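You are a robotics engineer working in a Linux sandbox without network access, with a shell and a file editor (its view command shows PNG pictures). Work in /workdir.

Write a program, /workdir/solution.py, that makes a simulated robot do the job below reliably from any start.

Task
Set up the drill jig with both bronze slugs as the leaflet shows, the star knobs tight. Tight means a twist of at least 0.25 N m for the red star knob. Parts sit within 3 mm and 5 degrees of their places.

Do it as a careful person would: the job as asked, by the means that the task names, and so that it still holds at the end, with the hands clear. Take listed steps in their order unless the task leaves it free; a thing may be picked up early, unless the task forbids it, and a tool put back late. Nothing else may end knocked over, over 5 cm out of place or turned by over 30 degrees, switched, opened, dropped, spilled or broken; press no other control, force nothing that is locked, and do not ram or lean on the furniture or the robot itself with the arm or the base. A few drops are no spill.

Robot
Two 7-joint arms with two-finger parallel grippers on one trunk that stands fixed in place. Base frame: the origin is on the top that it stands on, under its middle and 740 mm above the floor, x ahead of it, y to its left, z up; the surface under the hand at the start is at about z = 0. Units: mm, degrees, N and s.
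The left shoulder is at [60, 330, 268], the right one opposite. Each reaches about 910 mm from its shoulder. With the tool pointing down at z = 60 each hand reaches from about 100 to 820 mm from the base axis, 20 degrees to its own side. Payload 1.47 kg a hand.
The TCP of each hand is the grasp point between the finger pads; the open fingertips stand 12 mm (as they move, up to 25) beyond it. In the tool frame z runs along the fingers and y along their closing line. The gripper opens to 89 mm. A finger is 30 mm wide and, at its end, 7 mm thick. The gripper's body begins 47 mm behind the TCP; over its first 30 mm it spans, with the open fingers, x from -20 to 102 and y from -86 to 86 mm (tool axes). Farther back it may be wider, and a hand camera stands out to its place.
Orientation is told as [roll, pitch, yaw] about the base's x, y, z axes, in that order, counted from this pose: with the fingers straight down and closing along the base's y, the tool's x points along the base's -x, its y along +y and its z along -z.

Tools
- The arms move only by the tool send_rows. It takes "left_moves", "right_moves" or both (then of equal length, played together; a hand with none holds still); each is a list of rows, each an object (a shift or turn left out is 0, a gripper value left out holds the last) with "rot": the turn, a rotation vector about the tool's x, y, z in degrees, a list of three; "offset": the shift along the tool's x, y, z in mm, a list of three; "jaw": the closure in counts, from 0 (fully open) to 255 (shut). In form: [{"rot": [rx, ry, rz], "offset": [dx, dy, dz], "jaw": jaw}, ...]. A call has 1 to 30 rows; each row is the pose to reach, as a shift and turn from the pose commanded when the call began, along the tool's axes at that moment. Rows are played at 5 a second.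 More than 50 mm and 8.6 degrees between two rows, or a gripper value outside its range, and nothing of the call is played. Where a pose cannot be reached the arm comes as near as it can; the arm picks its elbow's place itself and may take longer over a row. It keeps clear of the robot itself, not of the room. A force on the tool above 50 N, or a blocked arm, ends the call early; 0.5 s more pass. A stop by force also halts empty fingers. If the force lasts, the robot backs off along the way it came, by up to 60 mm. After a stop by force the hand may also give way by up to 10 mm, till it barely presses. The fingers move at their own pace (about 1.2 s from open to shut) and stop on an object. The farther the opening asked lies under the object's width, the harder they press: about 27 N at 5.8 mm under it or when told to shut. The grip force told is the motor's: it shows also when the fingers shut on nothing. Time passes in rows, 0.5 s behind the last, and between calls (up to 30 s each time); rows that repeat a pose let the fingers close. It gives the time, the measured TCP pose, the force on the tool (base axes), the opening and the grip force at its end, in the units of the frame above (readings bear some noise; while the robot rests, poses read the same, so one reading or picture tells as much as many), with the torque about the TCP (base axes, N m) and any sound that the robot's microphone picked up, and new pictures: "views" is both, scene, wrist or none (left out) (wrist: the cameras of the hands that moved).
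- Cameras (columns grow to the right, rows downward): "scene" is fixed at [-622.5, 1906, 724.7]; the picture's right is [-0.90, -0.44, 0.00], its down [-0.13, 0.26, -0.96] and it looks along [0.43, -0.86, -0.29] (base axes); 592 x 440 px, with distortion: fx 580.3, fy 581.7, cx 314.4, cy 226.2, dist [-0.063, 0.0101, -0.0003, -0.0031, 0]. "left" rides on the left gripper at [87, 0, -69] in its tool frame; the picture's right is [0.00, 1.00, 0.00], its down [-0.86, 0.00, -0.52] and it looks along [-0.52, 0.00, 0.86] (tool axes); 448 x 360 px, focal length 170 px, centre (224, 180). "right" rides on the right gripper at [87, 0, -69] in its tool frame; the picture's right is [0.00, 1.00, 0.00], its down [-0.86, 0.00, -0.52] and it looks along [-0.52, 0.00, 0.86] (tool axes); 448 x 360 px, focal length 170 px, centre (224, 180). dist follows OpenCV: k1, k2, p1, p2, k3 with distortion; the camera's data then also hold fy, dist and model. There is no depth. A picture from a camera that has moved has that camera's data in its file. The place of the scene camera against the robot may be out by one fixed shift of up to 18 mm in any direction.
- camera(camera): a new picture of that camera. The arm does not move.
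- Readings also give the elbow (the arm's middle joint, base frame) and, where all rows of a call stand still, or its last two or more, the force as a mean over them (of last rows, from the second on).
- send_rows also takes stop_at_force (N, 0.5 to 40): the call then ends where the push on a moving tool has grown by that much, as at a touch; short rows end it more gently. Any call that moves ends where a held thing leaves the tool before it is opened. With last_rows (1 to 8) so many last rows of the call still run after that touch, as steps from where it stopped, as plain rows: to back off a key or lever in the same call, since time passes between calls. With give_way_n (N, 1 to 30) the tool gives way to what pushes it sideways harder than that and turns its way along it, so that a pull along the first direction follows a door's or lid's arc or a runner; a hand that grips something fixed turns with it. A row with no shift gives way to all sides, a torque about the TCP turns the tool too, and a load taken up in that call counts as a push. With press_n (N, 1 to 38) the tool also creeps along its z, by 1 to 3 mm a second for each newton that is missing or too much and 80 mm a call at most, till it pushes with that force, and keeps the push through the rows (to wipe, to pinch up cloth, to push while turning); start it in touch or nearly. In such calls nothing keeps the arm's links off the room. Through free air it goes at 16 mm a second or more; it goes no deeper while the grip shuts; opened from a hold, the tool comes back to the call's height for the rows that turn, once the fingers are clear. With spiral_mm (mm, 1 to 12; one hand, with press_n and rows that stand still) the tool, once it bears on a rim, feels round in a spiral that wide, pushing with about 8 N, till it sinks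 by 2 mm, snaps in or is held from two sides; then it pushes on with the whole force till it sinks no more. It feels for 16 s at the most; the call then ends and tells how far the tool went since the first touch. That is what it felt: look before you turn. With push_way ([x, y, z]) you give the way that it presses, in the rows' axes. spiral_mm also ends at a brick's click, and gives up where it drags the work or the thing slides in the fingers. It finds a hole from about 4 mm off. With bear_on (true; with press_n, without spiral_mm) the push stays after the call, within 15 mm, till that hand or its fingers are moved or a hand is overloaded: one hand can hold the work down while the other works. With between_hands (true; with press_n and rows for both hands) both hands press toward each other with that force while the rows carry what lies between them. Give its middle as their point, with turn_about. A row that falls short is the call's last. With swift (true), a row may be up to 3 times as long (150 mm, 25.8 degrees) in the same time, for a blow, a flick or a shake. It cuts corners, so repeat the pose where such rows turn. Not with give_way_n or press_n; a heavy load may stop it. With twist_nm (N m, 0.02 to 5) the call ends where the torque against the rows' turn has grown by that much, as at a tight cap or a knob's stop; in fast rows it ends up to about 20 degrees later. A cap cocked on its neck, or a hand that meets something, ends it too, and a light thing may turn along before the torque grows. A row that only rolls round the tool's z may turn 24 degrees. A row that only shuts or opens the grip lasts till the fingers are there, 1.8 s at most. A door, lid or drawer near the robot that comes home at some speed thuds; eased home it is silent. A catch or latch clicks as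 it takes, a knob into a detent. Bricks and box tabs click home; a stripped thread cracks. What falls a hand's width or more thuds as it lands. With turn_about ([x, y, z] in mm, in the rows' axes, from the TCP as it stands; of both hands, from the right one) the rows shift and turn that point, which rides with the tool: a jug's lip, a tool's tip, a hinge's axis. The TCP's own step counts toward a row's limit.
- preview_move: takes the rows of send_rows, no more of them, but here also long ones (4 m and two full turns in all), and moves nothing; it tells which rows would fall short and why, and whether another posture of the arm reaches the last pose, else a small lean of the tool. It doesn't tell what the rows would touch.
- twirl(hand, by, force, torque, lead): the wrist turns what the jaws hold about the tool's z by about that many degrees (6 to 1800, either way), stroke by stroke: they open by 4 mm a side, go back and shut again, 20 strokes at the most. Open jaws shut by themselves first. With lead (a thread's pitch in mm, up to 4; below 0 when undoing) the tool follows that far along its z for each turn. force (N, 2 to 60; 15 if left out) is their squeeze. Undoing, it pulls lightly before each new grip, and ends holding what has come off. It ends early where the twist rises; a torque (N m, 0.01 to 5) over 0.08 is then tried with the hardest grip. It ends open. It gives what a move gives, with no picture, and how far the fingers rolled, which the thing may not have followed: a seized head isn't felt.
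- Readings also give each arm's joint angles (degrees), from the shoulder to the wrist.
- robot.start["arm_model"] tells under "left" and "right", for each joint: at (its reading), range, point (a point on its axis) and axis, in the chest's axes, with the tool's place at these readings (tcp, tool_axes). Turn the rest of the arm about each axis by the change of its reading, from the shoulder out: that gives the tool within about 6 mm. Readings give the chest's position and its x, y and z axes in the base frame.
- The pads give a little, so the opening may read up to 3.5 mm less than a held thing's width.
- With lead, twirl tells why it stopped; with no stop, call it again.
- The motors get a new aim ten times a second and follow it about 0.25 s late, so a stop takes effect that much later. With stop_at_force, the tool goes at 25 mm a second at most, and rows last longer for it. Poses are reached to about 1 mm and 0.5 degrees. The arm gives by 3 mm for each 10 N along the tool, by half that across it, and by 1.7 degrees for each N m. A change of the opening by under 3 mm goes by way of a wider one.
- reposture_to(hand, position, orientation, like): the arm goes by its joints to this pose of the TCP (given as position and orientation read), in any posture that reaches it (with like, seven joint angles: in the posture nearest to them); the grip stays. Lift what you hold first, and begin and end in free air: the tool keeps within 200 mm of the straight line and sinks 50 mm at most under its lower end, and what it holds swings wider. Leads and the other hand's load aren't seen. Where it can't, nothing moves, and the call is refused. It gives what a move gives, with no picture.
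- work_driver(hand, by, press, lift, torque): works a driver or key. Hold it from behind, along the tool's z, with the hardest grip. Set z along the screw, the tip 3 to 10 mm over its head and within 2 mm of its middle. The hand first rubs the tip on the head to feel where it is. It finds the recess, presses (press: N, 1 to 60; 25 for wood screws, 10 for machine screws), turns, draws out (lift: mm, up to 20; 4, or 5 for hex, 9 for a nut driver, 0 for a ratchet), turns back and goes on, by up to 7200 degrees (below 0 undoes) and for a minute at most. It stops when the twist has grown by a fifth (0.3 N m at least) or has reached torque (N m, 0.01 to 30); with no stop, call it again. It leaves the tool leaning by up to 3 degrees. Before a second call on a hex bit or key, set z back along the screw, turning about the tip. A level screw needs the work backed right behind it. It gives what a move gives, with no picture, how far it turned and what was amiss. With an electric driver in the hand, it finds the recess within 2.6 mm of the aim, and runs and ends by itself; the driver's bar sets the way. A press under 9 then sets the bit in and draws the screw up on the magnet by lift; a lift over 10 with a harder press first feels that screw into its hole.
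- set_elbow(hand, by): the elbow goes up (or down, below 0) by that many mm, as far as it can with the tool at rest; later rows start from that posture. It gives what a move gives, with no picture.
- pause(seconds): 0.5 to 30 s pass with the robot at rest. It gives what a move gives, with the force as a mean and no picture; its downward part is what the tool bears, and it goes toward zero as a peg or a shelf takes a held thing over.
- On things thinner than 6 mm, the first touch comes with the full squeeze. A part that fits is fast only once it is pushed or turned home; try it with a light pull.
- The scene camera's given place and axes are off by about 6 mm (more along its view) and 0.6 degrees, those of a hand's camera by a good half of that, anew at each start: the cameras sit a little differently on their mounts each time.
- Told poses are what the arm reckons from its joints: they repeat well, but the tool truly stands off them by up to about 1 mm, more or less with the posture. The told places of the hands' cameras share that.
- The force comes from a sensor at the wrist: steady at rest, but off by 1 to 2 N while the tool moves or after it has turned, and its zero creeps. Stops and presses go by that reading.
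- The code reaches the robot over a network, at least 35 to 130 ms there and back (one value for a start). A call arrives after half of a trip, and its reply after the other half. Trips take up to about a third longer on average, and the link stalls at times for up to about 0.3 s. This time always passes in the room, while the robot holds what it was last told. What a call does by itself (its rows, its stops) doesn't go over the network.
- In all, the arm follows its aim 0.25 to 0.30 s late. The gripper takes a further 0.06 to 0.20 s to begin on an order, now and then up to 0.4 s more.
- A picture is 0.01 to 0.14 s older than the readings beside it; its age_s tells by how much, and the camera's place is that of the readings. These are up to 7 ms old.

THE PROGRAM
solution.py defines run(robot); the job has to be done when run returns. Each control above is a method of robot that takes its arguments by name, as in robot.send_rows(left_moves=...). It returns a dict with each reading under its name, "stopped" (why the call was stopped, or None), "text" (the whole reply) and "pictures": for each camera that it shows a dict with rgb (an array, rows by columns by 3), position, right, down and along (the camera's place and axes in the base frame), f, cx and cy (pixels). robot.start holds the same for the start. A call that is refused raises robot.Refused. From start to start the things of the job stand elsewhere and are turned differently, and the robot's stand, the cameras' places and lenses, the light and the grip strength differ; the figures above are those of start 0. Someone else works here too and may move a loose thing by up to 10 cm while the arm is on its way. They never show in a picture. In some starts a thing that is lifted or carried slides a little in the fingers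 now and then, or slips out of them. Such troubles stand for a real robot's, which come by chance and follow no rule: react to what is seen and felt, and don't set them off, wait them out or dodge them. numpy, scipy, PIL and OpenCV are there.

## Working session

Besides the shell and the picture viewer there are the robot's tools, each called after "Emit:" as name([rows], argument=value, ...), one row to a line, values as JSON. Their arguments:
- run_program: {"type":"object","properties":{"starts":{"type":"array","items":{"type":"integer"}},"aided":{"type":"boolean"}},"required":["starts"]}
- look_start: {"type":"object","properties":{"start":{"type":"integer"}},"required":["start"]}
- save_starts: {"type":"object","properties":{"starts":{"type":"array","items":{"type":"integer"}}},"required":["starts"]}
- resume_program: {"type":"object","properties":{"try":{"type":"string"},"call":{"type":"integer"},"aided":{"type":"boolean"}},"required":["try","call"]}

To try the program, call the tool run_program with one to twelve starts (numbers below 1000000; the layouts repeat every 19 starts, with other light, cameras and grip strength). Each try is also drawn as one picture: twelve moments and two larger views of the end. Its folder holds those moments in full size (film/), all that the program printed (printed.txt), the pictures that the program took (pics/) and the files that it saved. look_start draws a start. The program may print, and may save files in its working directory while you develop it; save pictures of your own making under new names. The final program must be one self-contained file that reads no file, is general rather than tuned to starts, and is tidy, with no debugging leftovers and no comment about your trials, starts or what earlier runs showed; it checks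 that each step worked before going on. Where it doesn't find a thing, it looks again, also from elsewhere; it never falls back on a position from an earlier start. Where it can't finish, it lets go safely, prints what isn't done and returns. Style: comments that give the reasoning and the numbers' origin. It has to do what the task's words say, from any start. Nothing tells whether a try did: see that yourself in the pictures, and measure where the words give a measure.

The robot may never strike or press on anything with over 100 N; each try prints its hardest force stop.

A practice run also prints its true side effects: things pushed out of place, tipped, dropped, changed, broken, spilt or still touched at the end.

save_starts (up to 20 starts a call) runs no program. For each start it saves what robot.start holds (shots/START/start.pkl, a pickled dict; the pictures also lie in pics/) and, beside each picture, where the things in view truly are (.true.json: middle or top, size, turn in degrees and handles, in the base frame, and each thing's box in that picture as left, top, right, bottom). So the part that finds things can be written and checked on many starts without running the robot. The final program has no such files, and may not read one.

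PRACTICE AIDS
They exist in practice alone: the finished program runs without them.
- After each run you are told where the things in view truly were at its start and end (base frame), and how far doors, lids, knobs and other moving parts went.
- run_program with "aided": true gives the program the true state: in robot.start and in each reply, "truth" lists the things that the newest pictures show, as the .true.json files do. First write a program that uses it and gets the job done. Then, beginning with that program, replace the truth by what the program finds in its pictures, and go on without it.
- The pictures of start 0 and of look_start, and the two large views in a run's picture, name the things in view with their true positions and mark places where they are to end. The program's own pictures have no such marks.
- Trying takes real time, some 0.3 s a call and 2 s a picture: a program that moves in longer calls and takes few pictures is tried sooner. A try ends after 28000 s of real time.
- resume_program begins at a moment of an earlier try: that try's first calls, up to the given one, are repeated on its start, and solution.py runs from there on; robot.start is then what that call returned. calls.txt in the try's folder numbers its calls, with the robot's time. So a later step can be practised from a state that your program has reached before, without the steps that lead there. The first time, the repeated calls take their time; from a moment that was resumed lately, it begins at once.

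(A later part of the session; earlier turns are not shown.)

```bash
cd /workdir; cat src/60_arm.py src/70_plan.py
```

```text
# ---------------------------------------------------------------------------- the arms

MARGINS = (2, 4, 8, 12)                 # mm of room round the hand, from just enough to plenty
OPEN = 89.
STILL = {'offset': [0, 0, 0]}
TOUCHED = 'changed by as much as was asked'     # how the robot tells that stop_at_force ended a call


def stacked(poses):
    return np.array([pose.p for pose in poses]), np.array([pose.R for pose in poses])


class Chain:
    """An arm's kinematics in a given frame, for many postures at once."""

    def __init__(self, start, side, frame):
        model, to_frame = start['arm_model'][side], frame.inverse()
        chest = to_frame @ Pose(start['chest position'], np.transpose(start['chest axes']))
        self.points, self.axes = chest.outer(model['point']), unit(np.array(model['axis']) @ chest.R.T)
        self.tool = to_frame @ Pose(start[side + '_position'], tool_axes(start[side + '_orientation']))
        self.at, self.ahead = np.array(model['at']), heading(chest.R[:, 0])
        # Keep off the joints' ends, off the stretched elbow and off the folded wrist.
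        self.limits = np.array(model['range']) + [4, -4]
        self.limits[3, 0], self.limits[5] = 35, (-60, 140)

    def forward(self, q):
        """The tool's positions and axes, and the joints' points and axes."""
        R, t, points, axes = np.tile(np.eye(3), (len(q), 1, 1)), np.zeros((len(q), 3)), [], []
        for i in range(7):
            points.append(R @ self.points[i] + t)
            axes.append(R @ self.axes[i])
            step = turn(axes[-1] * (q[:, i, None] - self.at[i]))
            R, t = step @ R, np.einsum('nij,nj->ni', step, t - points[-1]) + points[-1]
        return R @ self.tool.p + t, R @ self.tool.R, np.stack(points, 1), np.stack(axes, 1)

    def solve(self, poses, near=None):
        """The postures for these poses and which of them exist: elbow up, or like the one given."""
        p, R = stacked(poses)
        if near is None:
            wrist = heading(p - 200 * R[:, :, 2] - self.points[0])
            q, sense = np.tile([0., 10, 0, 120, 0, 50, 0], (len(p), 1)), np.sign(self.axes[0, 2])
            q[:, 0] = sense * (wrist - self.ahead)
            q[:, 6] = sense * (270 - heading(R[:, :, 1]) + wrist)
        else:
            q = np.tile(near, (len(p), 1))
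        free = [0, 1, 3, 4, 5, 6]
        for _ in range(25):
            at, tool, points, axes = self.forward(q)
            miss = np.hstack([p - at, 200 * np.radians(turn_of(R @ tool.transpose(0, 2, 1)))])
            J = np.concatenate([np.cross(axes, at[:, None] - points), 200 * axes], 2)[:, free]
            step = np.degrees(np.linalg.solve(J @ J.transpose(0, 2, 1) + 100 * np.eye(6), J @ miss[..., None])[..., 0])
            q[:, free] += step / np.maximum(1, np.abs(step).max(1, keepdims=True) / 25)
            if np.abs(step).max() < 0.05:
                break
        q = (q + 180) % 360 - 180
        within = ((q > self.limits[:, 0]) & (q < self.limits[:, 1])).all(1)
        return q, (np.linalg.norm(miss, axis=1) < 1) & (within | (near is not None))

    def wrist_is_clear(self, q, relief):
        """Checks the wrist's housing and the forearm, as balls of 50 mm, against the relief."""
        _, _, points, axes = self.forward(q)
        wrist, forearm = points[:, 5], unit(points[:, 3] - points[:, 5])
        balls = np.stack([wrist - 35 * axes[:, 5], wrist + 35 * axes[:, 5], wrist + 90 * forearm], 1)
        at_own_column = np.linalg.norm((balls - self.points[0])[..., :2], axis=-1) < 112    # the elbow's limit sees to that
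        return ((balls[..., 2] - 60 > relief.under(balls, 50)) | at_own_column).all(1)


class Unreachable(Trouble):
    """The arm can't go that way; nothing was touched."""


class Arm:
    """One arm. Its poses are in the jig's frame as this arm reckons it."""

    def __init__(self, robot, side):
        self.robot, self.side, self.reading = robot, side, robot.start
        self.mount, self.tint = ORIGIN, None
        self.load = None                # the part that it holds,
        self.held = None                # that part's pose in the tool's frame,
        self.held_width = None          # and the opening at which it was gripped
        self.missed = []                # poses that the robot turned out not to reach
        self.set_frame(ORIGIN)
        # A camera's told pose is off by a shift that doesn't turn with the hand. So it is read only
        # once, calibrated in the tool's frame, and from then on follows from the tool's pose.
        told = robot.start['pictures'][side]
        axes = Rotation.from_matrix(np.column_stack([told['right'], told['down'], told['along']])).as_matrix()
        self.eye = self.pose.inverse() @ Pose(told['position'], axes)

    def set_frame(self, frame):
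        self.frame, self.chain = frame, Chain(self.robot.start, self.side, frame)
        self.shoulder = self.chain.points[0] * [1, 1, 0]

    @property
    def pose(self):
        return self.frame.inverse() @ Pose(self.reading[self.side + '_position'],
                                           tool_axes(self.reading[self.side + '_orientation']))

    @property
    def width(self):
        return self.reading[self.side + '_gripper_width']

    @property
    def joints(self):
        return np.array(self.reading[self.side + '_joint angles'], float)

    def skin(self):
        points = hand_points(self.width, self.width)
        return np.vstack([points, self.held.outer(self.load.shape.skin)]) if self.load else points

    def view(self, in_hand=False):
        """The last reading's picture, in the jig's frame with the load masked out, or in the tool's frame."""
        load = self.held.outer(1.1 * self.load.shape.skin) if self.load and not in_hand else ()
        view = View(self.reading['pictures'][self.side], ORIGIN if in_hand else self.pose, self.width,
                    self.eye, self.mount, load)
        if self.tint is not None:
            view.sort_colours(self.tint)
        return view

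    def look(self):
        self.rows([STILL], views='wrist')       # a still row gives the picture along with the tool's pose
        return self.view()

    def call(self, control, **arguments):
        """Runs one of the robot's controls and returns why it stopped early, or None."""
        try:
            self.reading = getattr(self.robot, control)(**arguments)
        except self.robot.Refused as refusal:
            raise Unreachable(f'the robot refused: {refusal}') from None
        stopped = self.reading['stopped']
        if self.load and stopped and TOUCHED not in stopped:
            self.reading = self.robot.pause(seconds=1)      # fingers that have lost their part need a moment to shut
        if self.load and self.width < self.held_width - 5:
            part, self.load = self.load, None
            below = (self.pose @ self.held).p
            part.put(Pose([*below[:2], ground_height(below) + part.shape.height / 2]))
            raise Trouble(f'the {part.shape.name} slipped out of the fingers')
        return stopped

    def rows(self, rows, **options):
        return self.call('send_rows', **{self.side + '_moves': rows}, **options)

    def grip(self, width):
        """Opens to this width, or shuts with the full squeeze for 0."""
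        if abs(width - self.width) > 1:
            self.rows([{'jaw': jaw_for(width)}] * 2)

    def release(self, width):
        self.load = None
        self.grip(width)

    def follow(self, poses, touch=None):
        """Takes the tool through these poses. With touch (N) it stops at a touch and returns True."""
        for first in range(0, len(poses), 20):      # 20 rows turn by under 180 degrees
            start, stretch = self.pose, poses[first:first + 20]
            rows = [{'offset': start.inner(pose.p).tolist(), 'rot': turn_of(start.R.T @ pose.R).tolist()}
                    for pose in stretch + stretch[-1:]]
            stopped = self.rows(rows, **{'stop_at_force': touch} if touch else {})
            if 'short by' in self.reading['text'] and np.linalg.norm(self.pose.step_to(stretch[-1])) > 4:
                self.missed.append(poses[-1])
                raise Unreachable('the arm fell short')
            if stopped and TOUCHED in stopped:
                return True
            if stopped:
                raise Trouble(f'the arm was stopped: {stopped}')
        return False

    def line(self, *goals, touch=None, pace=40):
        poses = [self.pose]
        for goal in goals:
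            start, step = poses[-1], poses[-1].step_to(goal)
            count = int(max(np.linalg.norm(step[:3]) / pace, np.linalg.norm(step[3:]) / 8)) + 1
            poses += [start.nudged(step * (k + 1) / count) for k in range(count)]
        return self.follow(poses[1:], touch)

    def room(self, poses, skin, relief):
        """For each pose the widest margin that the hand has (0 if it can't be there), and the posture."""
        p, R = stacked(poses)
        points = np.float32(p)[:, None] + np.float32(skin) @ np.float32(R).transpose(0, 2, 1)
        room, q, clear = np.zeros(len(p)), np.zeros((len(p), 7)), np.arange(len(p))
        for margin in MARGINS:
            clear = clear[(points[clear, :, 2] > relief.under(points[clear], margin) - 0.2).all(1)]
            room[clear] = margin
        for pose in self.missed:
            room[(np.linalg.norm((p - pose.p)[:, :2], axis=1) < 30) & ((R * pose.R).sum((1, 2)) > 2.9)] = 0
        clear = np.flatnonzero(room)
        if len(clear):
            q[clear], exists = self.chain.solve([poses[i] for i in clear])
            room[clear] *= exists & self.chain.wrist_is_clear(q[clear], relief)
        return room, q

    def overhead(self, p, R, skin, relief, margin):
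        """How far the tool would have to rise at these poses to pass safely over everything."""
        points = p[..., None, :] + skin @ np.swapaxes(R, -1, -2)
        return (np.maximum(relief.under(points, margin), TALLEST_LOOSE) + 8 - points[..., 2]).max(-1)

    def safely_over(self, pose, skin, relief):
        """The pose, raised as far as needed; beside a wall or a column a slim margin has to do."""
        rises = [self.overhead(pose.p, pose.R, skin, relief, margin) for margin in (12, 2, 0)]
        return pose.shifted(UP * max(next((rise for rise in rises if rise < 300), 100), 0))

    def route(self, start, goal, skin, relief):
        """Postures on a clear way between two poses, the lowest and most direct that there is.

        The way is straight between postures, which keeps the wrist's roll off its ends. Where a
        column is in the way, the hand comes out into the open to turn.
        """
        def out_front(pose):
            spoke = (pose.p - self.shoulder) * [1, 1, 0]
            return Pose(self.shoulder + 330 * unit(unit(spoke) + unit(-self.shoulder)) + pose.p * UP, pose.R)

        ways = [[goal], [out_front(goal), goal], [out_front(start), goal], [out_front(start), out_front(goal), goal]]
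        for margin, way, cruise in itertools.product((10, 2), ways, (0, 135, 165, 200, 250, 320)):
            stops = [pose.at_height(max(pose.p[2], cruise)) for pose in [start] + way]
            first, found = self.chain.solve(stops[:1], self.joints)
            rest, exist = self.chain.solve(stops[1:])
            if found.all() and exist.all():
                q = np.vstack([first, rest])
                q = np.vstack([np.linspace(a, b, 2 + int(np.abs(b - a).max() / 2.5)) for a, b in zip(q, q[1:])])
                p, R = self.chain.forward(q)[:2]
                if self.overhead(p, R, skin, relief, margin).max() < 5 and self.chain.wrist_is_clear(q, relief).all():
                    return stops[0], q, stops[-1]
        self.missed.append(goal)
        raise Unreachable('no clear way was found')

    def swing(self, q, end):
        """Goes along these postures by the joints, which also keeps the elbow where it belongs."""
        # The robot wants each stretch near a straight line, so the shoulder turns 45 degrees at most.
        progress = np.cumsum(np.abs(np.diff(q, axis=0, prepend=q[:1])) @ [1, 1, 0, 0.5, 0, 0, 0]) // 45
        corners = np.flatnonzero((np.diff(progress) > 0) | (np.abs(np.diff(q, axis=0)).max(1) == 0))
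        for i in [*corners[corners < len(q) - 3], len(q) - 1]:
            pose = self.frame @ (end if i == len(q) - 1 else Pose(*(x[0] for x in self.chain.forward(q[i:i + 1])[:2])))
            stopped = self.call('reposture_to', hand=self.side, position=pose.p.tolist(),
                                orientation=orientation_of(pose.R).tolist(), like=q[i].tolist())
            if stopped:
                raise Trouble(f'the arm was stopped: {stopped}')

    def glide(self, q, end):
        """Goes along these postures by rows, gently enough to carry a part."""
        poses, way = [self.pose], [Pose(p, R) for p, R in zip(*self.chain.forward(q)[:2])][1:-1] + [end]
        for here, ahead in zip(way, way[1:]):
            step = poses[-1].step_to(ahead)
            if np.linalg.norm(step[:3]) > 38 or np.linalg.norm(step[3:]) > 7.9:
                poses.append(here)
        self.line(*poses[1:], end)

    def travel(self, goal, relief):
        """Goes to the goal, or to the lowest safe place straight above it."""
        skin = self.skin()
        goal = self.safely_over(goal, skin, relief)
        for last_resort in (False, True):
            first, q, last = self.route(self.safely_over(self.pose, skin, relief), goal, skin, relief)
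            if first.p[2] > self.pose.p[2] + 1:
                self.line(first)
            try:
                (self.glide if bool(self.load) != last_resort else self.swing)(q, last)
                break
            except Unreachable:
                if last_resort:
                    self.missed.append(goal)
                    raise
        if last.p[2] > goal.p[2] + 1:
            self.line(goal)

    def rise(self, relief):
        self.line(self.safely_over(self.pose, self.skin(), relief))

    def downward(self, point, roll):
        """The tool pointing down at this point; at roll 0 its camera is on the far side from the shoulder."""
        return Pose(point, turn((heading(point - self.shoulder) + 180 + roll) * UP) @ TOOL_DOWN)

    def park(self, relief):
        goal = self.downward(self.shoulder + 450 * level(self.chain.ahead + PARK_HEADING[self.side]) + 300 * UP, 0)
        if np.linalg.norm(self.pose.p - goal.p) > 20:
            self.travel(goal, relief)


# ---------------------------------------------------------------------------- planning grips

# How far above a part's bottom the fingertips go, to clear what the part is set into.
GRIP_HEIGHT = {PILLAR: 25, RING: 14, SLUG: 18, LEAF: 2, GUIDE: 12, WASHER: 0.7, KNOB: 12}
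# The turns about its axis at which a part can be gripped: a knob on its flats, a leaf on its sides.
GRIP_SPINS = {LEAF: (0, 180), KNOB: range(0, 360, 60)}
SLANTS = range(-30, 76, 15)             # the tool's lean; it is the camera that goes down or up


def spun(degrees):
    return Pose([0, 0, 0], turn(degrees * UP))


def pitched(degrees):
    return Pose([0, 0, 0], turn([0, degrees, 0]))


def width_across(shape, R):
    """The opening at which the pads meet the shape, for tool axes R in the shape's frame."""
    return np.ptp(np.vstack([layer[2] for layer in shape.layers]) @ R[:2, 1])


class Plan:
    """A way to pick a part up, and where to put it down if it can't go home in that grip."""

    def __init__(self, merit, arm, part, grip, gap, aside=None):
        self.merit, self.arm, self.grip, self.aside = merit, arm, grip, aside
        self.pick, self.width = part.pose @ grip, width_across(part.shape, grip.R)
        self.opening = self.width + 2 * gap
        self.before = approach(self.pick)


def approach(pick):
    """Where the last stretch to a grip begins: as nearly above as the pads' planes allow."""
    closing = pick.R[:, 1]
    return pick.shifted(30 * unit(UP - closing * closing[2]))


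def room_to_pick(arm, part, grips, gap, relief):
    width = width_across(part.shape, grips[0].R)
    picks = [part.pose @ grip for grip in grips]
    room, q = arm.room(picks + [approach(pick) for pick in picks], hand_points(width, width + 2 * gap), relief)
    return np.minimum(*np.split(room, 2)), q[:len(picks)]


def ease(room, q):
    """The merit of a pose: room round the hand, and joints well within their travel."""
    strain = np.maximum(0, np.abs(q - [0, 0, 0, 115, 0, 65, 0]) - [999, 999, 999, 50, 60, 50, 130]).sum(1)
    return np.where(room > 0, 4 * np.log2(np.maximum(room, 1)) - strain / 8, -np.inf)


def seat_for(arm, shape, home, grip, relief, roll):
    """The best way to hold a part at its home in this grip: its merit and the part's pose.

    A round part may be turned at will; the wrist should then stay near the given roll.
    """
    width = width_across(shape, grip.R)
    homes = [home @ spun(spin) for spin in ((0,) if shape is LEAF else range(0, 360, 15))]
    room, q = arm.room([each @ grip for each in homes], hand_points(width, width + 10), relief)
    # A knob is turned to and fro afterwards, so there the wrist starts in the middle of its travel.
    merit = ease(room, q) - (np.abs(q[:, 6]) / 10 if shape is KNOB else np.abs(q[:, 6] - roll) / 90)
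    return merit.max(), homes[merit.argmax()]


def direct_plan(arm, part, home, relief):
    """The best grip along the part's axis in which this arm can take it home, or None."""
    shape, best = part.shape, None
    if part.pose.tilt > 35:
        return None
    for gap, higher in itertools.product((7, 3.5), (0, 0.8, 2, 4, 6)):
        tips = GRIP_HEIGHT[shape] + higher - shape.height / 2
        if tips > shape.widest[1] - 2.2 or (best and best.merit > 12 - 0.8 * higher - (7 - gap)):
            continue
        grips = [Pose([along, 0, tips + tip_reach(width_across(shape, R))], R)
                 for spin in GRIP_SPINS.get(shape, range(0, 360, 15)) for R in [turn(spin * UP) @ TOOL_DOWN]
                 for along in ((0, -12, 12, -24, 24) if shape is LEAF else (0,))]
        room, q = room_to_pick(arm, part, grips, gap, relief)
        merits = ease(room, q) - 0.8 * higher - (7 - gap) - np.abs(q[:, 6]) / 120 - [abs(g.p[0]) / 6 for g in grips]
        for k in np.argsort(-merits)[:10 if shape is LEAF else 1]:
            if merits[k] > (best.merit if best else -np.inf) and seat_for(arm, shape, home, grips[k], relief, 0)[0] > -np.inf:
                best = Plan(merits[k], arm, part, grips[k], gap)
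    return best


def slanted_grip(shape, width, pitch, slant, goal, clearance):
    """Where the pads hold a part best if it is picked at one pitch and put down at another.

    The part's y is the closing line. Returns the merit, the grip, and how far the part then has to
    fall because a fingertip reaches the ground first; or None.
    """
    R = turn([0, slant - pitch, 0]) @ TOOL_DOWN
    across, along = R[:, 0], R[:, 2]
    span = np.arange(-30., 30.1)
    tips = raster(span, span, 0).reshape(-1, 3)[:, [0, 2, 1]]
    corners = tips[:, None] + FINGER_HALF * np.array([across, -across])
    at_pick, at_goal = ((corners @ up[2]).min(1) + shape.lowest(up) for up in (pitched(pitch).R, pitched(goal).R))
    fall = np.maximum(0, 1.5 - at_goal)
    # The pads touch a round part along a line. Their outer 1.5 mm are left for errors.
    line = np.arange(shape.widest[0] + 0.5, shape.widest[1])[:, None] * UP
    sideways, deep = (line - tips[:, None]) @ across, (tips[:, None] - line) @ along
    touching = (np.abs(sideways) < FINGER_HALF - 1.5) & (deep > 1.5) & (deep < 32)
    length = touching.sum(1)
    inset = (touching * np.minimum(np.minimum(deep, FINGER_HALF - np.abs(sideways)), 8)).sum(1) / np.maximum(length, 1)
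    lever = np.abs(touching @ line[:, 2]) / np.maximum(length, 1)
    under_palm = tips @ along - (shape.skin @ along).min() < tip_reach(width) + BODY_BACK - 6
    usable = (at_pick > clearance) & (fall <= (12 if goal else 0)) & (length >= 4) & under_palm
    merit = np.where(usable, 0.6 * np.minimum(length, 16) + inset - 0.4 * fall - 0.15 * lever, -np.inf)
    k = merit.argmax()
    return (merit[k], Pose(tips[k] - tip_reach(width) * along, R), fall[k]) if usable[k] else None


def free_spots(arm, part, relief):
    """Level, open places near a part where it can stand and be picked up again with ease."""
    spots = raster(np.arange(-330., 100, 25), np.arange(-350., 351, 25), 0).reshape(-1, 3)
    spots[:, 2] = ground_height(spots)
    rim = spots[:, None] + raised(circle(part.shape.reach + 8), 0)
    reach = np.linalg.norm((spots - arm.shoulder)[:, :2], axis=1)
    usable = (ground_height(rim) == spots[:, 2:]).all(1) & (spots[:, 2] < BASE_TOP) & (reach > 260) & (reach < 620)
    open_to = [relief.under(rim, margin).max(1) <= spots[:, 2] + 0.1 for margin in (12, 30)]
    cost = np.linalg.norm(spots - part.pose.p, axis=1) + 150 * ~open_to[1] + 300 * (relief.under(spots, 110) > 140)
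    return [spots[k] for k in np.argsort(cost) if usable[k] and open_to[0][k]][:40]


def spot_for(arm, part, grip, goal, fall, relief):
    """The best tool pose to put a part down at this pitch, with its merit."""
    width, lying = width_across(part.shape, grip.R), pitched(goal)
    spots = free_spots(arm, part, relief)
    for first in range(0, len(spots), 8):
        poses = [Pose(spot + (part.shape.lowest(lying.R) + fall) * UP) @ spun(spin) @ lying @ grip
                 for spot in spots[first:first + 8] for spin in range(0, 360, 30)]
        room, q = arm.room(poses, hand_points(width, width + 14), relief)
        merit = ease(room, q) - np.abs(q[:, 6]) / 120 - np.arange(len(poses)) / 100
        if merit.max() > 6 or (merit.max() > -np.inf and first + 8 >= len(spots)):
            return merit.max(), poses[merit.argmax()]
    return -np.inf, None


def relay_plan(arm, part, relief, turning):
    """A slanted grip in which this arm can put the part down in the open, or None.

    With turning the part is stood up; as the hand can lean about 100 degrees in all, a part that is
    upside down is laid down first. Without, it is only fetched out of a tight corner.
    """
    shape, options, known = part.shape, [], {}
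    if 30 < part.pose.tilt < 150 and shape is not LEAF:
        level_line = heading(part.pose.R.T @ np.cross(UP, part.pose.axis))
        spins = (level_line - 90, level_line + 90)
    else:
        spins = GRIP_SPINS.get(shape, range(0, 360, 15))
    for gap, clearance in ((7, 1.5), (4, 1.5), (7, 4), (7, 9.5)):
        choices = []
        for spin in spins:
            R = (part.pose @ spun(spin)).R
            pitch = round(np.degrees(np.arctan2(-R[2, 0], R[2, 2])))
            width = width_across(shape, turn(spin * UP))
            for slant, goal in itertools.product(SLANTS, (pitch,) if not turning else (0,) if abs(pitch) < 135 else (-90, 90)):
                final = (slant + goal - pitch + 180) % 360 - 180
                if -36 < final < 81:
                    key = pitch, slant, goal, clearance
                    if key not in known:
                        known[key] = slanted_grip(shape, width, *key)
                    if known[key]:
                        merit, grip, fall = known[key]
                        choices.append((merit - (abs(slant) + abs(final)) / 30, spun(spin) @ grip, grip, goal, fall, key))
        if choices:
            room, q = room_to_pick(arm, part, [choice[1] for choice in choices], gap, relief)
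            options += [(choice[0] + extra - (7 - gap) / 2, gap, *choice[1:])
                        for choice, extra in zip(choices, ease(room, q)) if extra > -np.inf]
    best, spots = None, {}
    for merit, gap, grip, unspun, goal, fall, key in sorted(options, key=lambda option: -option[0]):
        if key not in spots and len(spots) < 6:
            spots[key] = spot_for(arm, part, unspun, goal, fall, relief)
            if merit + spots[key][0] > (best.merit if best else -np.inf):
                best = Plan(merit + spots[key][0], arm, part, grip, gap, spots[key][1])
    return best


def best_plan(arms, part, home, bench):
    """The best way to take the part home, or else to bring it a step nearer to that; or None.

    The first arm is preferred a little. Without a home, the part is only to be moved aside.
    """
    reliefs = {arm: bench.relief(arm.side, part) for arm in arms}
    ways = [lambda arm: home and direct_plan(arm, part, home, reliefs[arm]),
            lambda arm: relay_plan(arm, part, reliefs[arm], True),
            lambda arm: relay_plan(arm, part, reliefs[arm], False)]
    if 2 < part.pose.tilt < 35:
        # A part that leans on an edge can also be gripped as if it lay level.
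        levelled = Part(part.shape, Pose(part.pose.p, part.pose.flattened().R), part.sureness)
        ways.append(lambda arm: relay_plan(arm, levelled, reliefs[arm], True))
    for way in ways:
        plans = [plan for plan in map(way, arms) if plan]
        if plans:
            return max(plans, key=lambda plan: plan.merit + 1.5 * (plan.arm is arms[0]))
    return None


def viewpoints(arm, point, relief, height=0):
    """Two tool poses from which the camera sees a point from nearby, about at right angles."""
    poses = [Pose([*(point + back * R[:, 0])[:2], max(point[2] + 95, 115) + height + up], R)
             for yaw in range(0, 360, 20) for R in [turn(yaw * UP) @ TOOL_DOWN]
             for back in (-60, 0, 55, 110) for up in (0, 45)]
    skin = hand_points(OPEN, OPEN)
    room, q = arm.room(poses, skin, relief)
    eyes = np.array([pose.outer(CAMERA_AT) for pose in poses])
    sight = point + np.linspace(0.15, 0.9, 30)[:, None, None] * (eyes - point)
    usable = ((room >= 8) & (arm.overhead(*stacked(poses), skin, relief, 8) < 1)
              & (sight[..., 2] > relief.under(sight, 8)).all(0))
    rays = unit(eyes - point)
    # The camera sees best along its own axis, 31 degrees off the vertical, where nothing glares.
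    cost = (np.linalg.norm(eyes - point, axis=1) + 2 * np.abs(np.degrees(np.arccos(rays[:, 2])) - 29)
            + 0.15 * np.abs(q[:, 6] - arm.joints[6]) + np.where(usable, 0, np.inf))
    apart = np.degrees(np.arccos(np.clip(rays @ rays.T, -1, 1)))
    pairs = cost[:, None] + cost + 8 * np.maximum(0, 38 - apart) + 0.2 * np.abs(q[:, 6, None] - q[:, 6])
    if not np.isfinite(pairs.min()):
        return []
    return [poses[k] for k in sorted(np.unravel_index(pairs.argmin(), pairs.shape), key=lambda k: cost[k])]
```

```bash
cd /workdir; cat src/80_job.py; cat dev/hook.py
```

```text
# ---------------------------------------------------------------------------- the job

TOUCH = 4.                              # N, twice what the wrist's sensor may be off in motion
TORQUE = 0.4                            # N m, well over the 0.25 that count as tight
ATTEMPTS = 20                           # for each step of the leaflet, relays and searches included
# The rows of a survey, each the tool's x and yaw. A part that one survey misses gets other views in the next.
SURVEYS = [((-170, 90), (40, -90)), ((-280, -90), (-90, -90), (70, 90)), ((-230, 60), (-30, 120), (60, -130))]


class Job:
    def __init__(self, robot):
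        self.robot = robot
        self.arms = [Arm(robot, side) for side in SIDES]
        self.shoulders = {arm.side: arm.shoulder for arm in self.arms}
        self.workers = []               # the calibrated arms, the one that is at work first
        self.bench = None
        self.surveys = itertools.cycle(SURVEYS)
        self.doubts = []                # (shape, point) where a close look did not bear a part out

    def relief(self, arm):
        return self.bench.relief(arm.side, arm.load)

    def take_turn(self, arm):
        """Only one arm is over the bench at a time."""
        for other in self.arms:
            if other is not arm:
                other.park(self.relief(other))
        self.workers.sort(key=lambda worker: worker is not arm)

    def views_from(self, arm, poses):
        """Pictures from as many of these poses as the arm can take."""
        self.take_turn(arm)
        arm.grip(OPEN)
        views, relief = [], self.relief(arm)
        for pose in poses:
            try:
                arm.travel(pose, relief)
                views.append(arm.look())
            except Trouble as trouble:
                print(f'A view was left out: {trouble}.')
        return views

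    # ------------------------------------------------------------------------ finding things

    def locate_jig(self):
        jig = find_jig([arm.view() for arm in self.arms])
        unknown = Relief(np.full(Relief.CELLS.shape[:2], LEAFLET_TOP), [])
        for arm, bearing, roll in itertools.product(self.arms, (0, 40, -40), (120, -120, 0)):
            if jig is None:
                with contextlib.suppress(Trouble):
                    arm.travel(arm.downward(arm.shoulder + 350 * level(bearing), roll), unknown)
                    jig = find_jig([arm.look()])
        if jig is None:
            raise Trouble('the jig was not found')
        return jig

    def commission(self, arm):
        """Calibrates an arm and its camera on the jig."""
        for turned, raised_by in ((0, 0), (20, 30), (-20, 15)):
            views = self.views_from(arm, [arm.downward((z + raised_by) * UP, roll + turned)
                                          for roll, z in ((-135, 130), (-45, 170), (45, 130), (135, 170))])
            jig, mount, support = calibrate(views, ORIGIN)
            if support > 0.45:
                arm.mount, arm.tint = mount, board_tint(views, jig)
                arm.set_frame(arm.frame @ jig)
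                self.workers.insert(0, arm)
                return

    def survey(self, arm, team, rows):
        """This arm's share of the views along the board."""
        poses = []
        for k, (x, yaw) in enumerate(rows):
            for y in np.arange(-420., 421, 105)[::(-1) ** k] + np.copysign(30, yaw):
                point = np.array([x, y, 150.])
                if arm is min(team, key=lambda each: np.linalg.norm(point - each.shoulder)):
                    spoke = (point - arm.shoulder) * [1, 1, 0]
                    point += unit(spoke) * max(0, 260 - np.linalg.norm(spoke))      # the elbow folds no tighter
                    poses.append(Pose(point, turn(yaw * UP) @ TOOL_DOWN))
        return self.views_from(arm, poses)

    def get_ready(self):
        jig = self.locate_jig()
        self.bench = Bench(jig, self.shoulders)
        for arm in self.arms:
            arm.set_frame(jig)
        team, rows, views = [arm for arm in self.arms if np.linalg.norm(arm.shoulder) < 640], next(self.surveys), []
        for arm in team:
            self.commission(arm)
            views += self.survey(arm, team, rows) if arm in self.workers else []
        if not self.workers:
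            raise Trouble('no camera could be calibrated on the jig')
        self.bench = Bench(self.workers[0].frame, self.shoulders)
        for shape in STEPS:
            self.enter(find_parts(shape, views, *SURVEYED, self.bench), 0.25)

    def trust(self, shape, point):
        return 0.75 ** sum(other is shape and np.linalg.norm((at - point)[:2]) < 15 for other, at in self.doubts)

    def enter(self, fits, needed):
        """Enters the surest new parts among these fits, up to the kit's two of a kind."""
        before = len(self.bench.parts)
        for sureness, fit in sorted(((fit.sureness * self.trust(fit.shape, fit.pose.p), fit) for fit in fits),
                                    key=lambda each: -each[0]):
            lacking = sum(part.shape is fit.shape for part in self.bench.parts) < len(STATIONS)
            if lacking and sureness >= needed and not self.bench.knows(fit):
                self.bench.parts.append(Part(fit.shape, fit.pose, sureness))
        return len(self.bench.parts) > before

    def search(self, shape):
        rows = next(self.surveys)
        views = [view for arm in list(self.workers) for view in self.survey(arm, self.workers, rows)]
        # Colour can't tell a pale part from the jig's base, so there each spot is tried.
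        hints = raster(np.arange(-55., 56, 22), np.arange(-88., 89, 22), 0).reshape(-1, 3) if shape.material == 'pale' else ()
        if not self.enter(find_parts(shape, views, *SURVEYED, self.bench, hints), 0.18):
            raise Trouble(f'no loose {shape.name} was seen')

    def views_of(self, arm, point, height=0):
        return self.views_from(arm, viewpoints(arm, point, self.relief(arm), height))

    def inspect(self, arm, part):
        """Measures a part from close by. If it has gone, looks round for it and raises Trouble."""
        shape, point = part.shape, part.pose.p
        views = self.views_of(arm, point)
        self.bench.parts.remove(part)
        fits = [fit for fit in find_parts(shape, views, point - 40, point + 40, self.bench, [point])
                if np.linalg.norm((fit.pose.p - point)[:2]) < 30 and not self.bench.knows(fit)]
        for station in self.bench.free_stations(shape, point):
            if np.linalg.norm((home_of(shape, station).p - point)[:2]) < 45:
                fit = fit_at_home(shape, home_of(shape, station), views, self.bench.built())
                fit.sureness = fit.support
                if not fits or not clearly_better(fits[0], fit):
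                    fits.insert(0, fit)
        # True parts score at least this from close by, and the slim, pale pillars least.
        if fits and fits[0].sureness >= (0.33 if shape is PILLAR else 0.43) * self.trust(shape, point):
            part.put(fits[0].pose)
            self.bench.parts.append(part)
            return
        self.doubts.append((shape, point))
        # Someone may have moved it by up to 10 cm, and a part that fell may have rolled.
        for higher in (None, 90):
            views += self.views_of(arm, point, higher) if higher else []
            if self.enter(find_parts(shape, views, point - 170, point + 170, self.bench), 0.4):
                break
        raise Trouble(f'the {shape.name} is not where it was')

    # ------------------------------------------------------------------------ handling parts

    def grasp(self, part, plan):
        arm = plan.arm
        self.take_turn(arm)
        arm.grip(plan.opening)
        arm.travel(plan.before, self.relief(arm))
        if arm.line(plan.before, plan.pick, touch=TOUCH) and np.linalg.norm(arm.pose.p - plan.pick.p) > 2.5:
            if part.setbacks:
                arm.missed.append(plan.pick)
            raise Trouble(f'the fingers met something on their way to the {part.shape.name}')
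        arm.grip(0)
        # The pads give by up to 3.5 mm; a knob that is caught across its lobes is 4 mm wider.
        if not -4 < arm.width - plan.width < 5:
            width = arm.width
            arm.grip(plan.opening)
            raise Trouble(f'the fingers shut at {width:.0f} mm instead of on the {part.shape.name}')
        arm.load, arm.held, arm.held_width = part, plan.grip.inverse(), arm.width

    def lift(self, plan):
        # The heaviest part weighs 2 N; whatever holds back harder is not loose.
        if plan.arm.line(plan.before, touch=3 * TOUCH):
            plan.arm.line(plan.pick)
            plan.arm.release(plan.opening)
            raise Trouble('the part does not come free')

    def put_down(self, arm, pose):
        part = arm.load
        arm.travel(pose, self.relief(arm))
        if not arm.line(pose.shifted(8 * UP), touch=TOUCH):
            arm.line(pose.shifted(-UP), touch=TOUCH, pace=2)
        at = arm.pose @ arm.held
        part.put(at.at_height(ground_height(at.p) + part.shape.lowest(at.R)))
        arm.release(arm.width + 14)
        arm.line(approach(arm.pose))
        arm.rise(self.relief(arm))

    def feel_in(self, arm, seat):
        """Lowers the held part onto its seat by touch; returns how much too high it ends."""
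        shape, goal = arm.load.shape, seat @ arm.held.inverse()
        entry = ENTRY[shape] + home_of(shape, 0).p[2] - seat.p[2]
        arm.line(goal.at_height(arm.pose.p[2]))
        touched = arm.line(goal.shifted((entry + 5) * UP), touch=TOUCH)
        for spirals_left in (2, 1, 0):
            if not touched:
                arm.line(goal.shifted(-1.5 * UP), touch=TOUCH, pace=2)
            high = (arm.pose @ arm.held).p[2] - seat.p[2]
            if high < 2 or high > entry + 12 or not spirals_left:
                return high
            arm.rows([STILL] * 3, press_n=10, spiral_mm=4, push_way=(-UP @ arm.pose.R).tolist())
            goal, touched = arm.pose.at_height(goal.p[2]), False

    def insert(self, arm, station):
        shape, relief = arm.load.shape, self.relief(arm)
        on_thread = THREAD_START * (shape is KNOB) * UP
        merit, seat = seat_for(arm, shape, home_of(shape, station), arm.held.inverse(), relief, arm.joints[6])
        if merit == -np.inf:
            raise Trouble(f'the hand has no room to set the {shape.name}')
        arm.travel(seat @ arm.held.inverse(), relief)
        for attempt in range(3):
            view = arm.look()
            fit = fit_in_hand(shape, arm.held, arm.view(in_hand=True))
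            if fit.support > 0.3:
                arm.held = fit.pose
            if angle_between(arm.held.axis, -UP) > 12:
                raise Trouble(f'the {shape.name} has swung in the fingers')
            home = sight_home(shape, station, view, arm.mount, self.bench)
            high = self.feel_in(arm, Pose(home.p + on_thread, home.R @ seat.R))
            # A part that is well inside its hole may only have slid in the fingers; the picture will tell.
            if high < 2 or (attempt and high < min(ENTRY[shape] - on_thread[2] - 4, 8)):
                return
            arm.rise(relief)
        raise Trouble(f'the {shape.name} does not go in')

    def tighten(self, arm):
        """Screws the gripped knob down until it resists with the set torque."""
        arm.load = None
        # The hand follows the thread; the fingertips have to stay above the drill guide's head.
        floor = STEPS[GUIDE][1] + GUIDE.height / 2 + 3.5
        while arm.pose.p[2] - tip_reach(arm.held_width) > floor:
            before = arm.pose.p[2]
            stopped = arm.call('twirl', hand=arm.side, by=1800, force=15, torque=TORQUE, lead=PITCH)
            if stopped and 'rose to the torque' in stopped:
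                return
            if arm.pose.p[2] > before - 0.5:
                break
        raise Trouble('the star knob is not tight yet')

    def confirm(self, arm, part, station):
        """Looks at a part that was just set, and books it if it is home."""
        home = home_of(part.shape, station)
        part.put(home)
        arm.rise(self.relief(arm))
        arm.grip(OPEN)
        fit = fit_at_home(part.shape, home, [arm.look()], self.bench.built())
        part.put(fit.pose)
        if fit.support < 0.45 or self.bench.station_of(part) is None:
            part.put(home)
            self.inspect(arm, part)
        part.station = self.bench.station_of(part)
        if part.station is None:
            raise Trouble(f'the {part.shape.name} does not sit right')
        print(f'The {part.shape.name} at the {"left" if part.station > 0 else "right"} station is set.')

    def make_room(self, part):
        """Moves a neighbour away from a part that the fingers can't get at."""
        distance = {other: np.linalg.norm(other.pose.p - part.pose.p) for other in self.bench.parts
                    if other is not part and other.station is None}
        for other in sorted(distance, key=distance.get):
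            plan = distance[other] < part.shape.reach + other.shape.reach + 25 and best_plan(self.workers, other, None, self.bench)
            if plan:
                self.inspect(plan.arm, other)
                plan = best_plan(self.workers, other, None, self.bench) or plan
                self.grasp(other, plan)
                self.lift(plan)
                return self.put_down(plan.arm, plan.aside)
        for arm in self.workers:
            arm.missed.clear()
        raise Trouble(f'the fingers can\'t get at the {part.shape.name}')

    def advance(self, part):
        """Takes a loose part home, or a step nearer to that."""
        shape = part.shape
        station = self.bench.free_stations(shape, part.pose.p)[0]
        plan = best_plan(self.workers, part, home_of(shape, station), self.bench)
        self.inspect(plan.arm if plan else min(self.workers, key=lambda arm: np.linalg.norm(arm.shoulder - part.pose.p)), part)
        seated = self.bench.station_of(part, ENTRY[KNOB] - 2 if shape is KNOB else 0)
        if seated is not None and shape is not KNOB:
            return self.confirm(self.workers[0], part, seated)
        station = self.bench.free_stations(shape, part.pose.p)[0]
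        plan = best_plan(self.workers, part, home_of(shape, station), self.bench)
        if plan is None:
            return self.make_room(part)
        arm = plan.arm
        self.grasp(part, plan)
        if seated is None:
            self.lift(plan)
            if plan.aside:
                return self.put_down(arm, plan.aside)
            self.insert(arm, station)
        part.put(arm.pose @ arm.held)
        if shape is KNOB:
            self.tighten(arm)
        else:
            arm.release(arm.width + 10)
        self.confirm(arm, part, station)

    def recover(self):
        """Frees the hands after a setback: what they hold goes onto the bench, and they go up."""
        for arm, _ in itertools.product(self.workers, range(3)):
            with contextlib.suppress(Trouble):
                if arm.load:
                    arm.rise(self.relief(arm))
                    pose = spot_for(arm, arm.load, arm.held.inverse(), 0, 0, self.relief(arm))[1]
                    if pose:
                        self.put_down(arm, pose)
                arm.rise(self.relief(arm))

    def review(self):
        """A mishap may have knocked other parts out; those no longer seen at home count as loose."""
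        views = self.views_of(self.workers[0], 60 * UP, 10) if self.bench.exposed() else []
        for part in self.bench.exposed() if views else ():
            others = [(shape, pose) for shape, pose in self.bench.built() if pose is not part.pose]
            fit = fit_at_home(part.shape, home_of(part.shape, part.station), views, others)
            if part.shape is not KNOB and (fit.support < 0.4 or not is_home(part.shape, fit.pose, part.station)):
                part.station = None

    def next_shape(self):
        return next((shape for shape in STEPS if len(self.bench.placed(shape)) < len(STATIONS)), None)

    def assemble(self):
        attempts = dict.fromkeys(STEPS, ATTEMPTS)
        while shape := self.next_shape():
            part = next(iter(self.bench.loose(shape)), None)
            attempts[shape] -= 1 if part else 3             # a whole survey is worth three attempts
            if attempts[shape] < 0:
                raise Trouble(f'a {shape.name} could not be set')
            try:
                self.advance(part) if part else self.search(shape)
            except Trouble as trouble:
                print(f'Setback: {trouble}.')
                at_jig = part and np.linalg.norm(self.workers[0].pose.p[:2]) < 150 and part in self.bench.parts
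                if part:
                    part.setbacks += 1
                self.recover()
                if at_jig:
                    with contextlib.suppress(Trouble):
                        self.review()

    def finish(self):
        if self.bench:
            self.recover()
            for arm in self.arms:
                with contextlib.suppress(Trouble):
                    arm.park(self.relief(arm))
        lacking = {shape.name: len(STATIONS) - (len(self.bench.placed(shape)) if self.bench else 0) for shape in STEPS}
        if any(lacking.values()):
            print('Not done:', ', '.join(f'{count} x {name}' for name, count in lacking.items() if count))
        else:
            print('The jig is set up and both star knobs are tight.')


def run(robot):
    job = Job(robot)
    try:
        job.get_ready()
        job.assemble()
    except Trouble as trouble:
        print(f'Giving up: {trouble}.')
    finally:
        job.finish()


# ======================= DEV HOOK (not part of the final program)
import pickle as _pk, time as _tm, traceback as _tb, sys as _sys
_LOG=[]; _F=open('dev.txt','w'); _T0=_tm.time(); _ST={'n':0,'t':0,'truth':{}}
def _say(*a):
    _F.write(f"[{_ST['n']} {_ST['t']:.0f}s] "+' '.join(str(x) for x in a)+'\n'); _F.flush()
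def _r(x,n=1): return np.round(np.asarray(x,float),n).tolist()
_print=print
def print(*a):
    _say('>>>',*a)
    if not str(a[0]).endswith('is set.'): _print(f"[{_ST['n']}]",*[str(x)[:160] for x in a])
class _Proxy:
    def __init__(s,r): s._r=r; s.start=r.start; s.Refused=r.Refused
    def __getattr__(s,k):
        f=getattr(s._r,k)
        def g(**kw):
            try: r=f(**kw)
            except s.Refused as e: _say('REFUSED',k,str(e)[:200],{a:_r(b) for a,b in kw.items() if a in('position','like','orientation')}); raise
            _ST['n']+=1; _ST['t']=r.get('time_s',_ST['t'])
            if r.get('truth'): _ST['truth']=r['truth']
            _LOG.append(('call',_ST['n'],k,kw,{a:b for a,b in r.items() if a!='pictures'}))
            if r.get('stopped') and TOUCHED not in r['stopped']: _say('STOP',k,r['stopped'][:200])
            for l in r.get('text','').split('\n'):
                if 'short by' in l or 'sound' in l or 'heard' in l: _say('TEXT',k,l[:200])
            return r
        return g
def _P(p): return (p.p,p.R)
_view=Arm.view
def _v(s,in_hand=False):
    v=_view(s,in_hand); v.n=_ST['n']; picture=s.reading['pictures'][s.side]
    _LOG.append(('view',_ST['n'],s.side,dict({a:b for a,b in picture.items() if a!='rgb'},eye=_P(s.eye)),_P(s.frame),_P(s.pose),s.width,_P(s.mount),s.tint,s.load and s.load.shape.name,s.load and _P(s.held),in_hand))
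    return v
Arm.view=_v
_JOB=[None]
def _true(shape,p):
    a=_JOB[0].workers[0]; T=[t for t in _ST['truth'] if t['name'].split()[-1]==shape.name.split()[-1]]
    if not T: return ''
    t=min(T,key=lambda t:np.linalg.norm(a.frame.outer(p)-t['centre'])); return f"true-est {_r(t['centre']-a.frame.outer(p))} tilt {t['tilt']}"
def _wrap(owner,name,after=None,before=None):
    f=getattr(owner,name) if owner else globals()[name]
    def g(*a,**k):
        if before: before(*a,**k)
        r=f(*a,**k)
        if after: after(r,*a,**k)
        return r
    setattr(owner,name,g) if owner else globals().__setitem__(name,g)
def _fit(f): return f"{_r(f.pose.p)} tilt {f.pose.tilt:.1f} sup {f.support:.2f} ex {f.explained:.0f}"
_wrap(None,'calibrate',lambda r,*a:_say('calibrate',_r(r[0].p),_r(ORIGIN.step_to(r[1])),round(r[2],2)))
_wrap(None,'find_parts',lambda r,sh,v,lo,hi,*a:_say('find',sh.name,len(v),int(hi[0]-lo[0]),[(_r(f.pose.p,0),round(f.pose.tilt),round(float(f.sureness),2)) for f in r[:4]]))
_wrap(Job,'inspect',lambda r,j,a,p:_say('inspected',a.side,p.shape.name,_r(p.pose.p),round(p.pose.tilt),_true(p.shape,p.pose.p)))
_wrap(Job,'grasp',lambda r,j,p,pl:_say('grasped w',pl.arm.width,'want',round(pl.width,1),'err',_r(pl.arm.pose.p-pl.pick.p)),lambda j,p,pl:_say('plan',pl.arm.side,'merit',round(pl.merit,1),'slant',round(angle_between(pl.pick.axis,-UP)),'aside',pl.aside and (_r(pl.aside.p,0),round(angle_between(pl.aside.axis,-UP)))))
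_wrap(None,'fit_in_hand',lambda r,sh,h,v:_say('inhand',_r(h.step_to(r.pose)),f'sup {r.support:.2f} ex {r.explained:.0f}',_true(sh,(_JOB[0].workers[0].pose@r.pose).p)))
_wrap(None,'sight_home',lambda r,sh,st,*a:_say('home',_r(home_of(sh,st).step_to(r)[[0,1,5]])))
_wrap(None,'fit_at_home',lambda r,sh,p,v,o:_say('athome',len(v),_r(r.pose.p-p.p),f'tilt {r.pose.tilt:.1f} sup {r.support:.2f} ex {r.explained:.0f}',_true(sh,r.pose.p)))
_wrap(Job,'feel_in',lambda r,j,a,s:_say('felt',round(r,1),_r((a.pose@a.held).p-s.p),a.reading[a.side+'_force']))
_wrap(Job,'tighten',lambda r,j,a:_say('tight tips',round(a.pose.p[2]-tip_reach(a.held_width),1)))
_wrap(Job,'get_ready',lambda r,j:_say('ready',f'{_tm.time()-_T0:.0f}s real'))
_wrap(Job,'__init__',lambda r,j,rb:_JOB.__setitem__(0,j))
_run=run
def run(robot):
    try: _run(_Proxy(robot))
    except BaseException: _say(_tb.format_exc()); raise
    finally:
        _say('end',f'{_tm.time()-_T0:.0f}s real'); _pk.dump(_LOG,open('log.pkl','wb'))
```

```bash
cd /workdir; cat dev/replay.py dev/t_ih2.py dev/t_home.py; time python3 dev/t_ih2.py 010_start39 010_start41
```

```text
exec(open('/workdir/dev/lib.py').read())
import os
BYNAME={s.name:s for s in STEPS}
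class Log:
    def __init__(s,run):
        s.dir=glob.glob(f'/workdir/runs/{run}')[0]; s.L=pickle.load(open(s.dir+'/log.pkl','rb'))
        s.calls={e[1]:e for e in s.L if e[0]=='call'}; s.views=[e for e in s.L if e[0]=='view']
        F=sorted((f for f in os.listdir(s.dir+'/pics') if f.endswith('.png') and not f.startswith('000')),key=lambda f:int(f.split('_')[0]))
        N=[n for n,e in sorted(s.calls.items()) if e[2]=='camera' or e[3].get('views')]; assert len(F)==len(N),(len(F),len(N)); s.file=dict(zip(N,F))
    def rgb(s,n,side): return cv2.imread(f'{s.dir}/pics/'+(s.file[n] if n else f'000_{side}.png'))[:,:,::-1].copy()
    def view(s,e,colours=True):
        _,n,side,pic,frame,hand,width,mount,tint,load,held,in_hand=e
        pic=dict(pic,rgb=s.rgb(n,side)); frame,hand,mount=Pose(*frame),Pose(*hand),Pose(*mount)
        sh=BYNAME[load] if load else None; held=Pose(*held) if load else None
        eye=Pose(*pic['eye']) if 'eye' in pic else s.recal(side)[0]
        if 'eye' not in pic and n>s.lastcal[side]:
            _,new,mount=s.recal(side); hand=new.inverse()@frame@hand; frame=new
        v=View(pic,ORIGIN if in_hand else hand,width,eye,mount,held.outer(1.1*sh.skin) if load and not in_hand else ())
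        if tint is not None and colours: v.sort_colours(tint)
        v.n,v.side,v.shape,v.held,v.frame,v.tool,v.mount,v.truth=n,side,sh,held,frame,hand,mount,s.calls[n][4].get('truth') if n else None
        return v
    def recal(s,side):
        if not hasattr(s,'cal'): s.cal={}; s.lastcal={}
        if side not in s.cal:
            E=[e for e in s.views if e[2]==side]; pic=E[0][3]
            eye=Pose(*E[0][5]).inverse()@Pose(pic['position'],Rotation.from_matrix(np.column_stack([pic['right'],pic['down'],pic['along']])).as_matrix())
            V=[View(dict(e[3],rgb=s.rgb(e[1],side)),Pose(*e[5]),e[6],eye,ORIGIN) for e in E[1:5]]
            jig,mount,sup=calibrate(V,ORIGIN); s.cal[side]=(eye,Pose(*E[1][4])@jig,mount); s.lastcal[side]=E[4][1]
            print('recal',side,s.cal[side][1].p,round(sup,2))
        return s.cal[side]
    def at(s,n,in_hand=False): return s.view([e for e in s.views if e[1]==n and e[-1]==in_hand][0])
    def inhand(s): return [s.view(e) for e in s.views if e[-1]]
def overlay(v,shape,pose,half=60,size=300,others=(),at=None):
    E=seen_edges(v,shape,pose,others); return vcrop(v,pose.p if at is None else at,half,size,pose.outer(E[:,:3]))

def true_of(v,shape,near):
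    T=[t for t in v.truth or [] if shape_of(t) is shape]
    return min(T,key=lambda t:np.linalg.norm(v.frame.outer(near)-t['centre'])) if T else None
exec(open('/workdir/dev/replay.py').read())
for run in sys.argv[1:]:
    g=Log(run); last=-9
    for v in g.inhand():
        if v.n-last<12: continue
        last=v.n
        t=true_of(v,v.shape,(v.tool@v.held).p); true=(v.frame@v.tool).inner(t['centre'])-v.held.p
        firm=fit_pose(v.shape,v.held,[v],[0.7,0.4,0.5,0.3,0.5,0.5],(2,1.5,1.5)); f=fit_in_hand(v.shape,v.held,v)
        print(v.n,v.side[0],v.shape.name[-6:],'true',true.round(1),t['tilt'],'firm',(firm.pose.p-v.held.p).round(1),f'{firm.support:.2f} {firm.explained:.0f}','best',v.held.step_to(f.pose)[[0,1,2,4]].round(1),f'{f.support:.2f} {f.explained:.0f}')
exec(open('/workdir/dev/replay.py').read())
import re
for run in sys.argv[1:]:
    g=Log(run); IH=[e for e in g.views if e[-1]]
    for l in open(g.dir+'/dev.txt'):
        m=re.match(r'\[(\d+) .*athome 1',l)
        if not m: continue
        n=int(m[1]); e=[e for e in IH if e[1]<n][-1]; sh=BYNAME[e[9]]; v=g.at(n); st=50*np.sign(v.tool.p[1])
        order=list(STEPS); others=[(BASE,Pose([0,0,18]))]+STUDS+[(o,home_of(o,st)) for o in order[:order.index(sh)]]
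        f=fit_at_home(sh,home_of(sh,st),[v],others); t=true_of(v,sh,f.pose.p)
        h=g.at(e[1]); j,_,sup=fit_jig([h],ORIGIN,h.mount,(3,2,1.5,1.5),True)
        print(n,sh.name[-6:],'true',(v.frame.inner(t['centre'])-home_of(sh,st).p).round(1),t['tilt'],'fit',(f.pose.p-home_of(sh,st).p).round(1),f'{f.support:.2f}','jig',j.p[:2].round(1),f'{sup:.2f}')
recal right [410.22  30.37   0.  ] 0.78
recal left [410.15  30.44   0.  ] 0.67
88 r pillar true [1.2 0.3 1.1] 0 firm [0.6 0.3 0.3] 0.60 22 best [0.5 0.2 0.4 0. ] 0.57 19
114 r pillar true [0.2 0.1 0.9] 1 firm [0.6 0.3 0.3] 0.62 23 best [ 0.4  0.3  0.3 -0.1] 0.60 21
149 l t ring true [-0.6  0.2 -1.5] 1 firm [-1.1  0.4 -0.4] 0.58 45 best [-0.8  0.3 -0.6  0. ] 0.53 36
172 l t ring true [-1.2  0.4 -0.2] 0 firm [-0.6  0.5 -0.2] 0.62 53 best [-0.4  0.3 -0.3  0. ] 0.59 47
194 l slug true [-0.9  0.5 -0.3] 0 firm [-0.8  0.5 -0.4] 0.68 31 best [-0.   0.6 -1.2 -8. ] 0.69 31
217 l slug true [-1.4 -0.2 -0.4] 0 firm [-0.3  0.3 -0.2] 0.49 13 best [-0.   0.6 -0.7 -7.6] 0.62 25
241 l g leaf true [-1.6  1.   0.6] 2 firm [-0.7  0.7 -0.1] 0.74 68 best [-0.5  0.5 -0.3  0.1] 0.68 59
265 l g leaf true [-0.8 -0.1  0.5] 1 firm [-0.6  0.7  0.4] 0.71 65 best [-0.5  0.6  0.3  0.5] 0.68 60
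recal right [409.64 -69.98   0.  ] 0.78
recal left [409.99 -69.35   0.  ] 0.72
90 r pillar true [3.2 0.4 0. ] 0 firm [ 0.7 -0.2  0.3] 0.51 15 best [ 0.6 -0.1  0.3  0.1] 0.50 14
119 r pillar true [-0.   0.4  0.3] 1 firm [-0.2  0.1 -0.1] 0.71 35 best [-0.2  0.1 -0.1 -0.2] 0.72 35
161 r pillar true [-0.6  0.5 -0.2] 1 firm [ 0.  -0.1 -0. ] 0.70 35 best [ 0.  -0.  -0.  -0.2] 0.69 35
245 r pillar true [ 3.1 -0.4 -0.7] 0 firm [ 0.7 -0.1  0.2] 0.58 23 best [ 0.5 -0.   0.2  0.1] 0.52 18
280 l t ring true [ 1.4 -0.1  1.1] 0 firm [ 0.4 -0.   0.5] 0.62 55 best [ 0.4 -0.   0.5 -0.1] 0.62 54
369 r t ring true [ 2.3 -0.4 -1.2] 0 firm [ 1.  -0.   0.6] 0.66 60 best [ 0.1 -0.1  2.2 -1.7] 0.75 77
391 r slug true [ 1.7 -0.3  0.7] 0 firm [ 0.7 -0.1  0.3] 0.81 35 best [ 0.6 -0.1  0.4  0.2] 0.82 36
413 r slug true [ 1.1  0.4 -0. ] 1 firm [ 0.2 -0.1  0.2] 0.85 46 best [ 0.1 -0.1  0.3  0.2] 0.85 47
438 r g leaf true [-0.9 -0.1  0. ] 1 firm [-0.8  0.  -0.3] 0.73 72 best [-0.7  0.  -0.3 -0.5] 0.72 70
471 l g leaf true [ 2.3 -0.6  4.6] 2 firm [-0.3 -0.4 -0. ] 0.31 -4 best [ 1.1 -0.1  4.5 -1.1] 0.90 104
497 l  guide true [1.9 0.4 0.2] 1 firm [ 0.6 -0.1  0.2] 0.62 19 best [ 0.5 -0.   0.2 -0. ] 0.61 19
525 r  guide true [-1.6  0.5  0.4] 0 firm [-0.1  0.   0. ] 0.52 13 best [-0.1  0.  -0.  -0. ] 0.52 13
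553 r  guide true [ 0.5  0.1 -0.6] 0 firm [-0.4 -0.1 -0.1] 0.58 18 best [-0.3 -0.  -0.   0. ] 0.57 17
650 r  guide true [ 2.1 -0.1  0.4] 0 firm [ 1.  -0.1  0.3] 0.60 20 best [ 0.  -0.2  2.4  1.4] 0.70 28
669 r washer true [ 1.   0.1 -0. ] 0 firm [ 0.4 -0.1  0.4] 0.91 39 best [ 0.4 -0.   0.4  0.1] 0.91 39
700 r washer true [ 1.6 -0.3 -2.6] 29 firm [-0.2 -0.  -0.1] 0.42 6 best [  0.   -0.1  -2.4 -15.5] 0.63 20
728 r washer true [ 1.4  0.2 -4.1] 33 firm [0.1 0.1 0. ] 0.38 3 best [ -0.   -0.1  -3.5 -15.1] 0.65 25
773 l washer true [1.9 0.5 0.3] 0 firm [ 0.7 -0.   0.5] 0.81 31 best [ 0.6 -0.   0.5  0. ] 0.82 32
906 r washer true [ 0.7  0.1 -0.9] 1 firm [-0.2 -0.   0.1] 0.91 39 best [-0.2 -0.   0.1  0.1] 0.91 39
real	0m3.715s
user	0m3.644s
sys	0m0.254s
```

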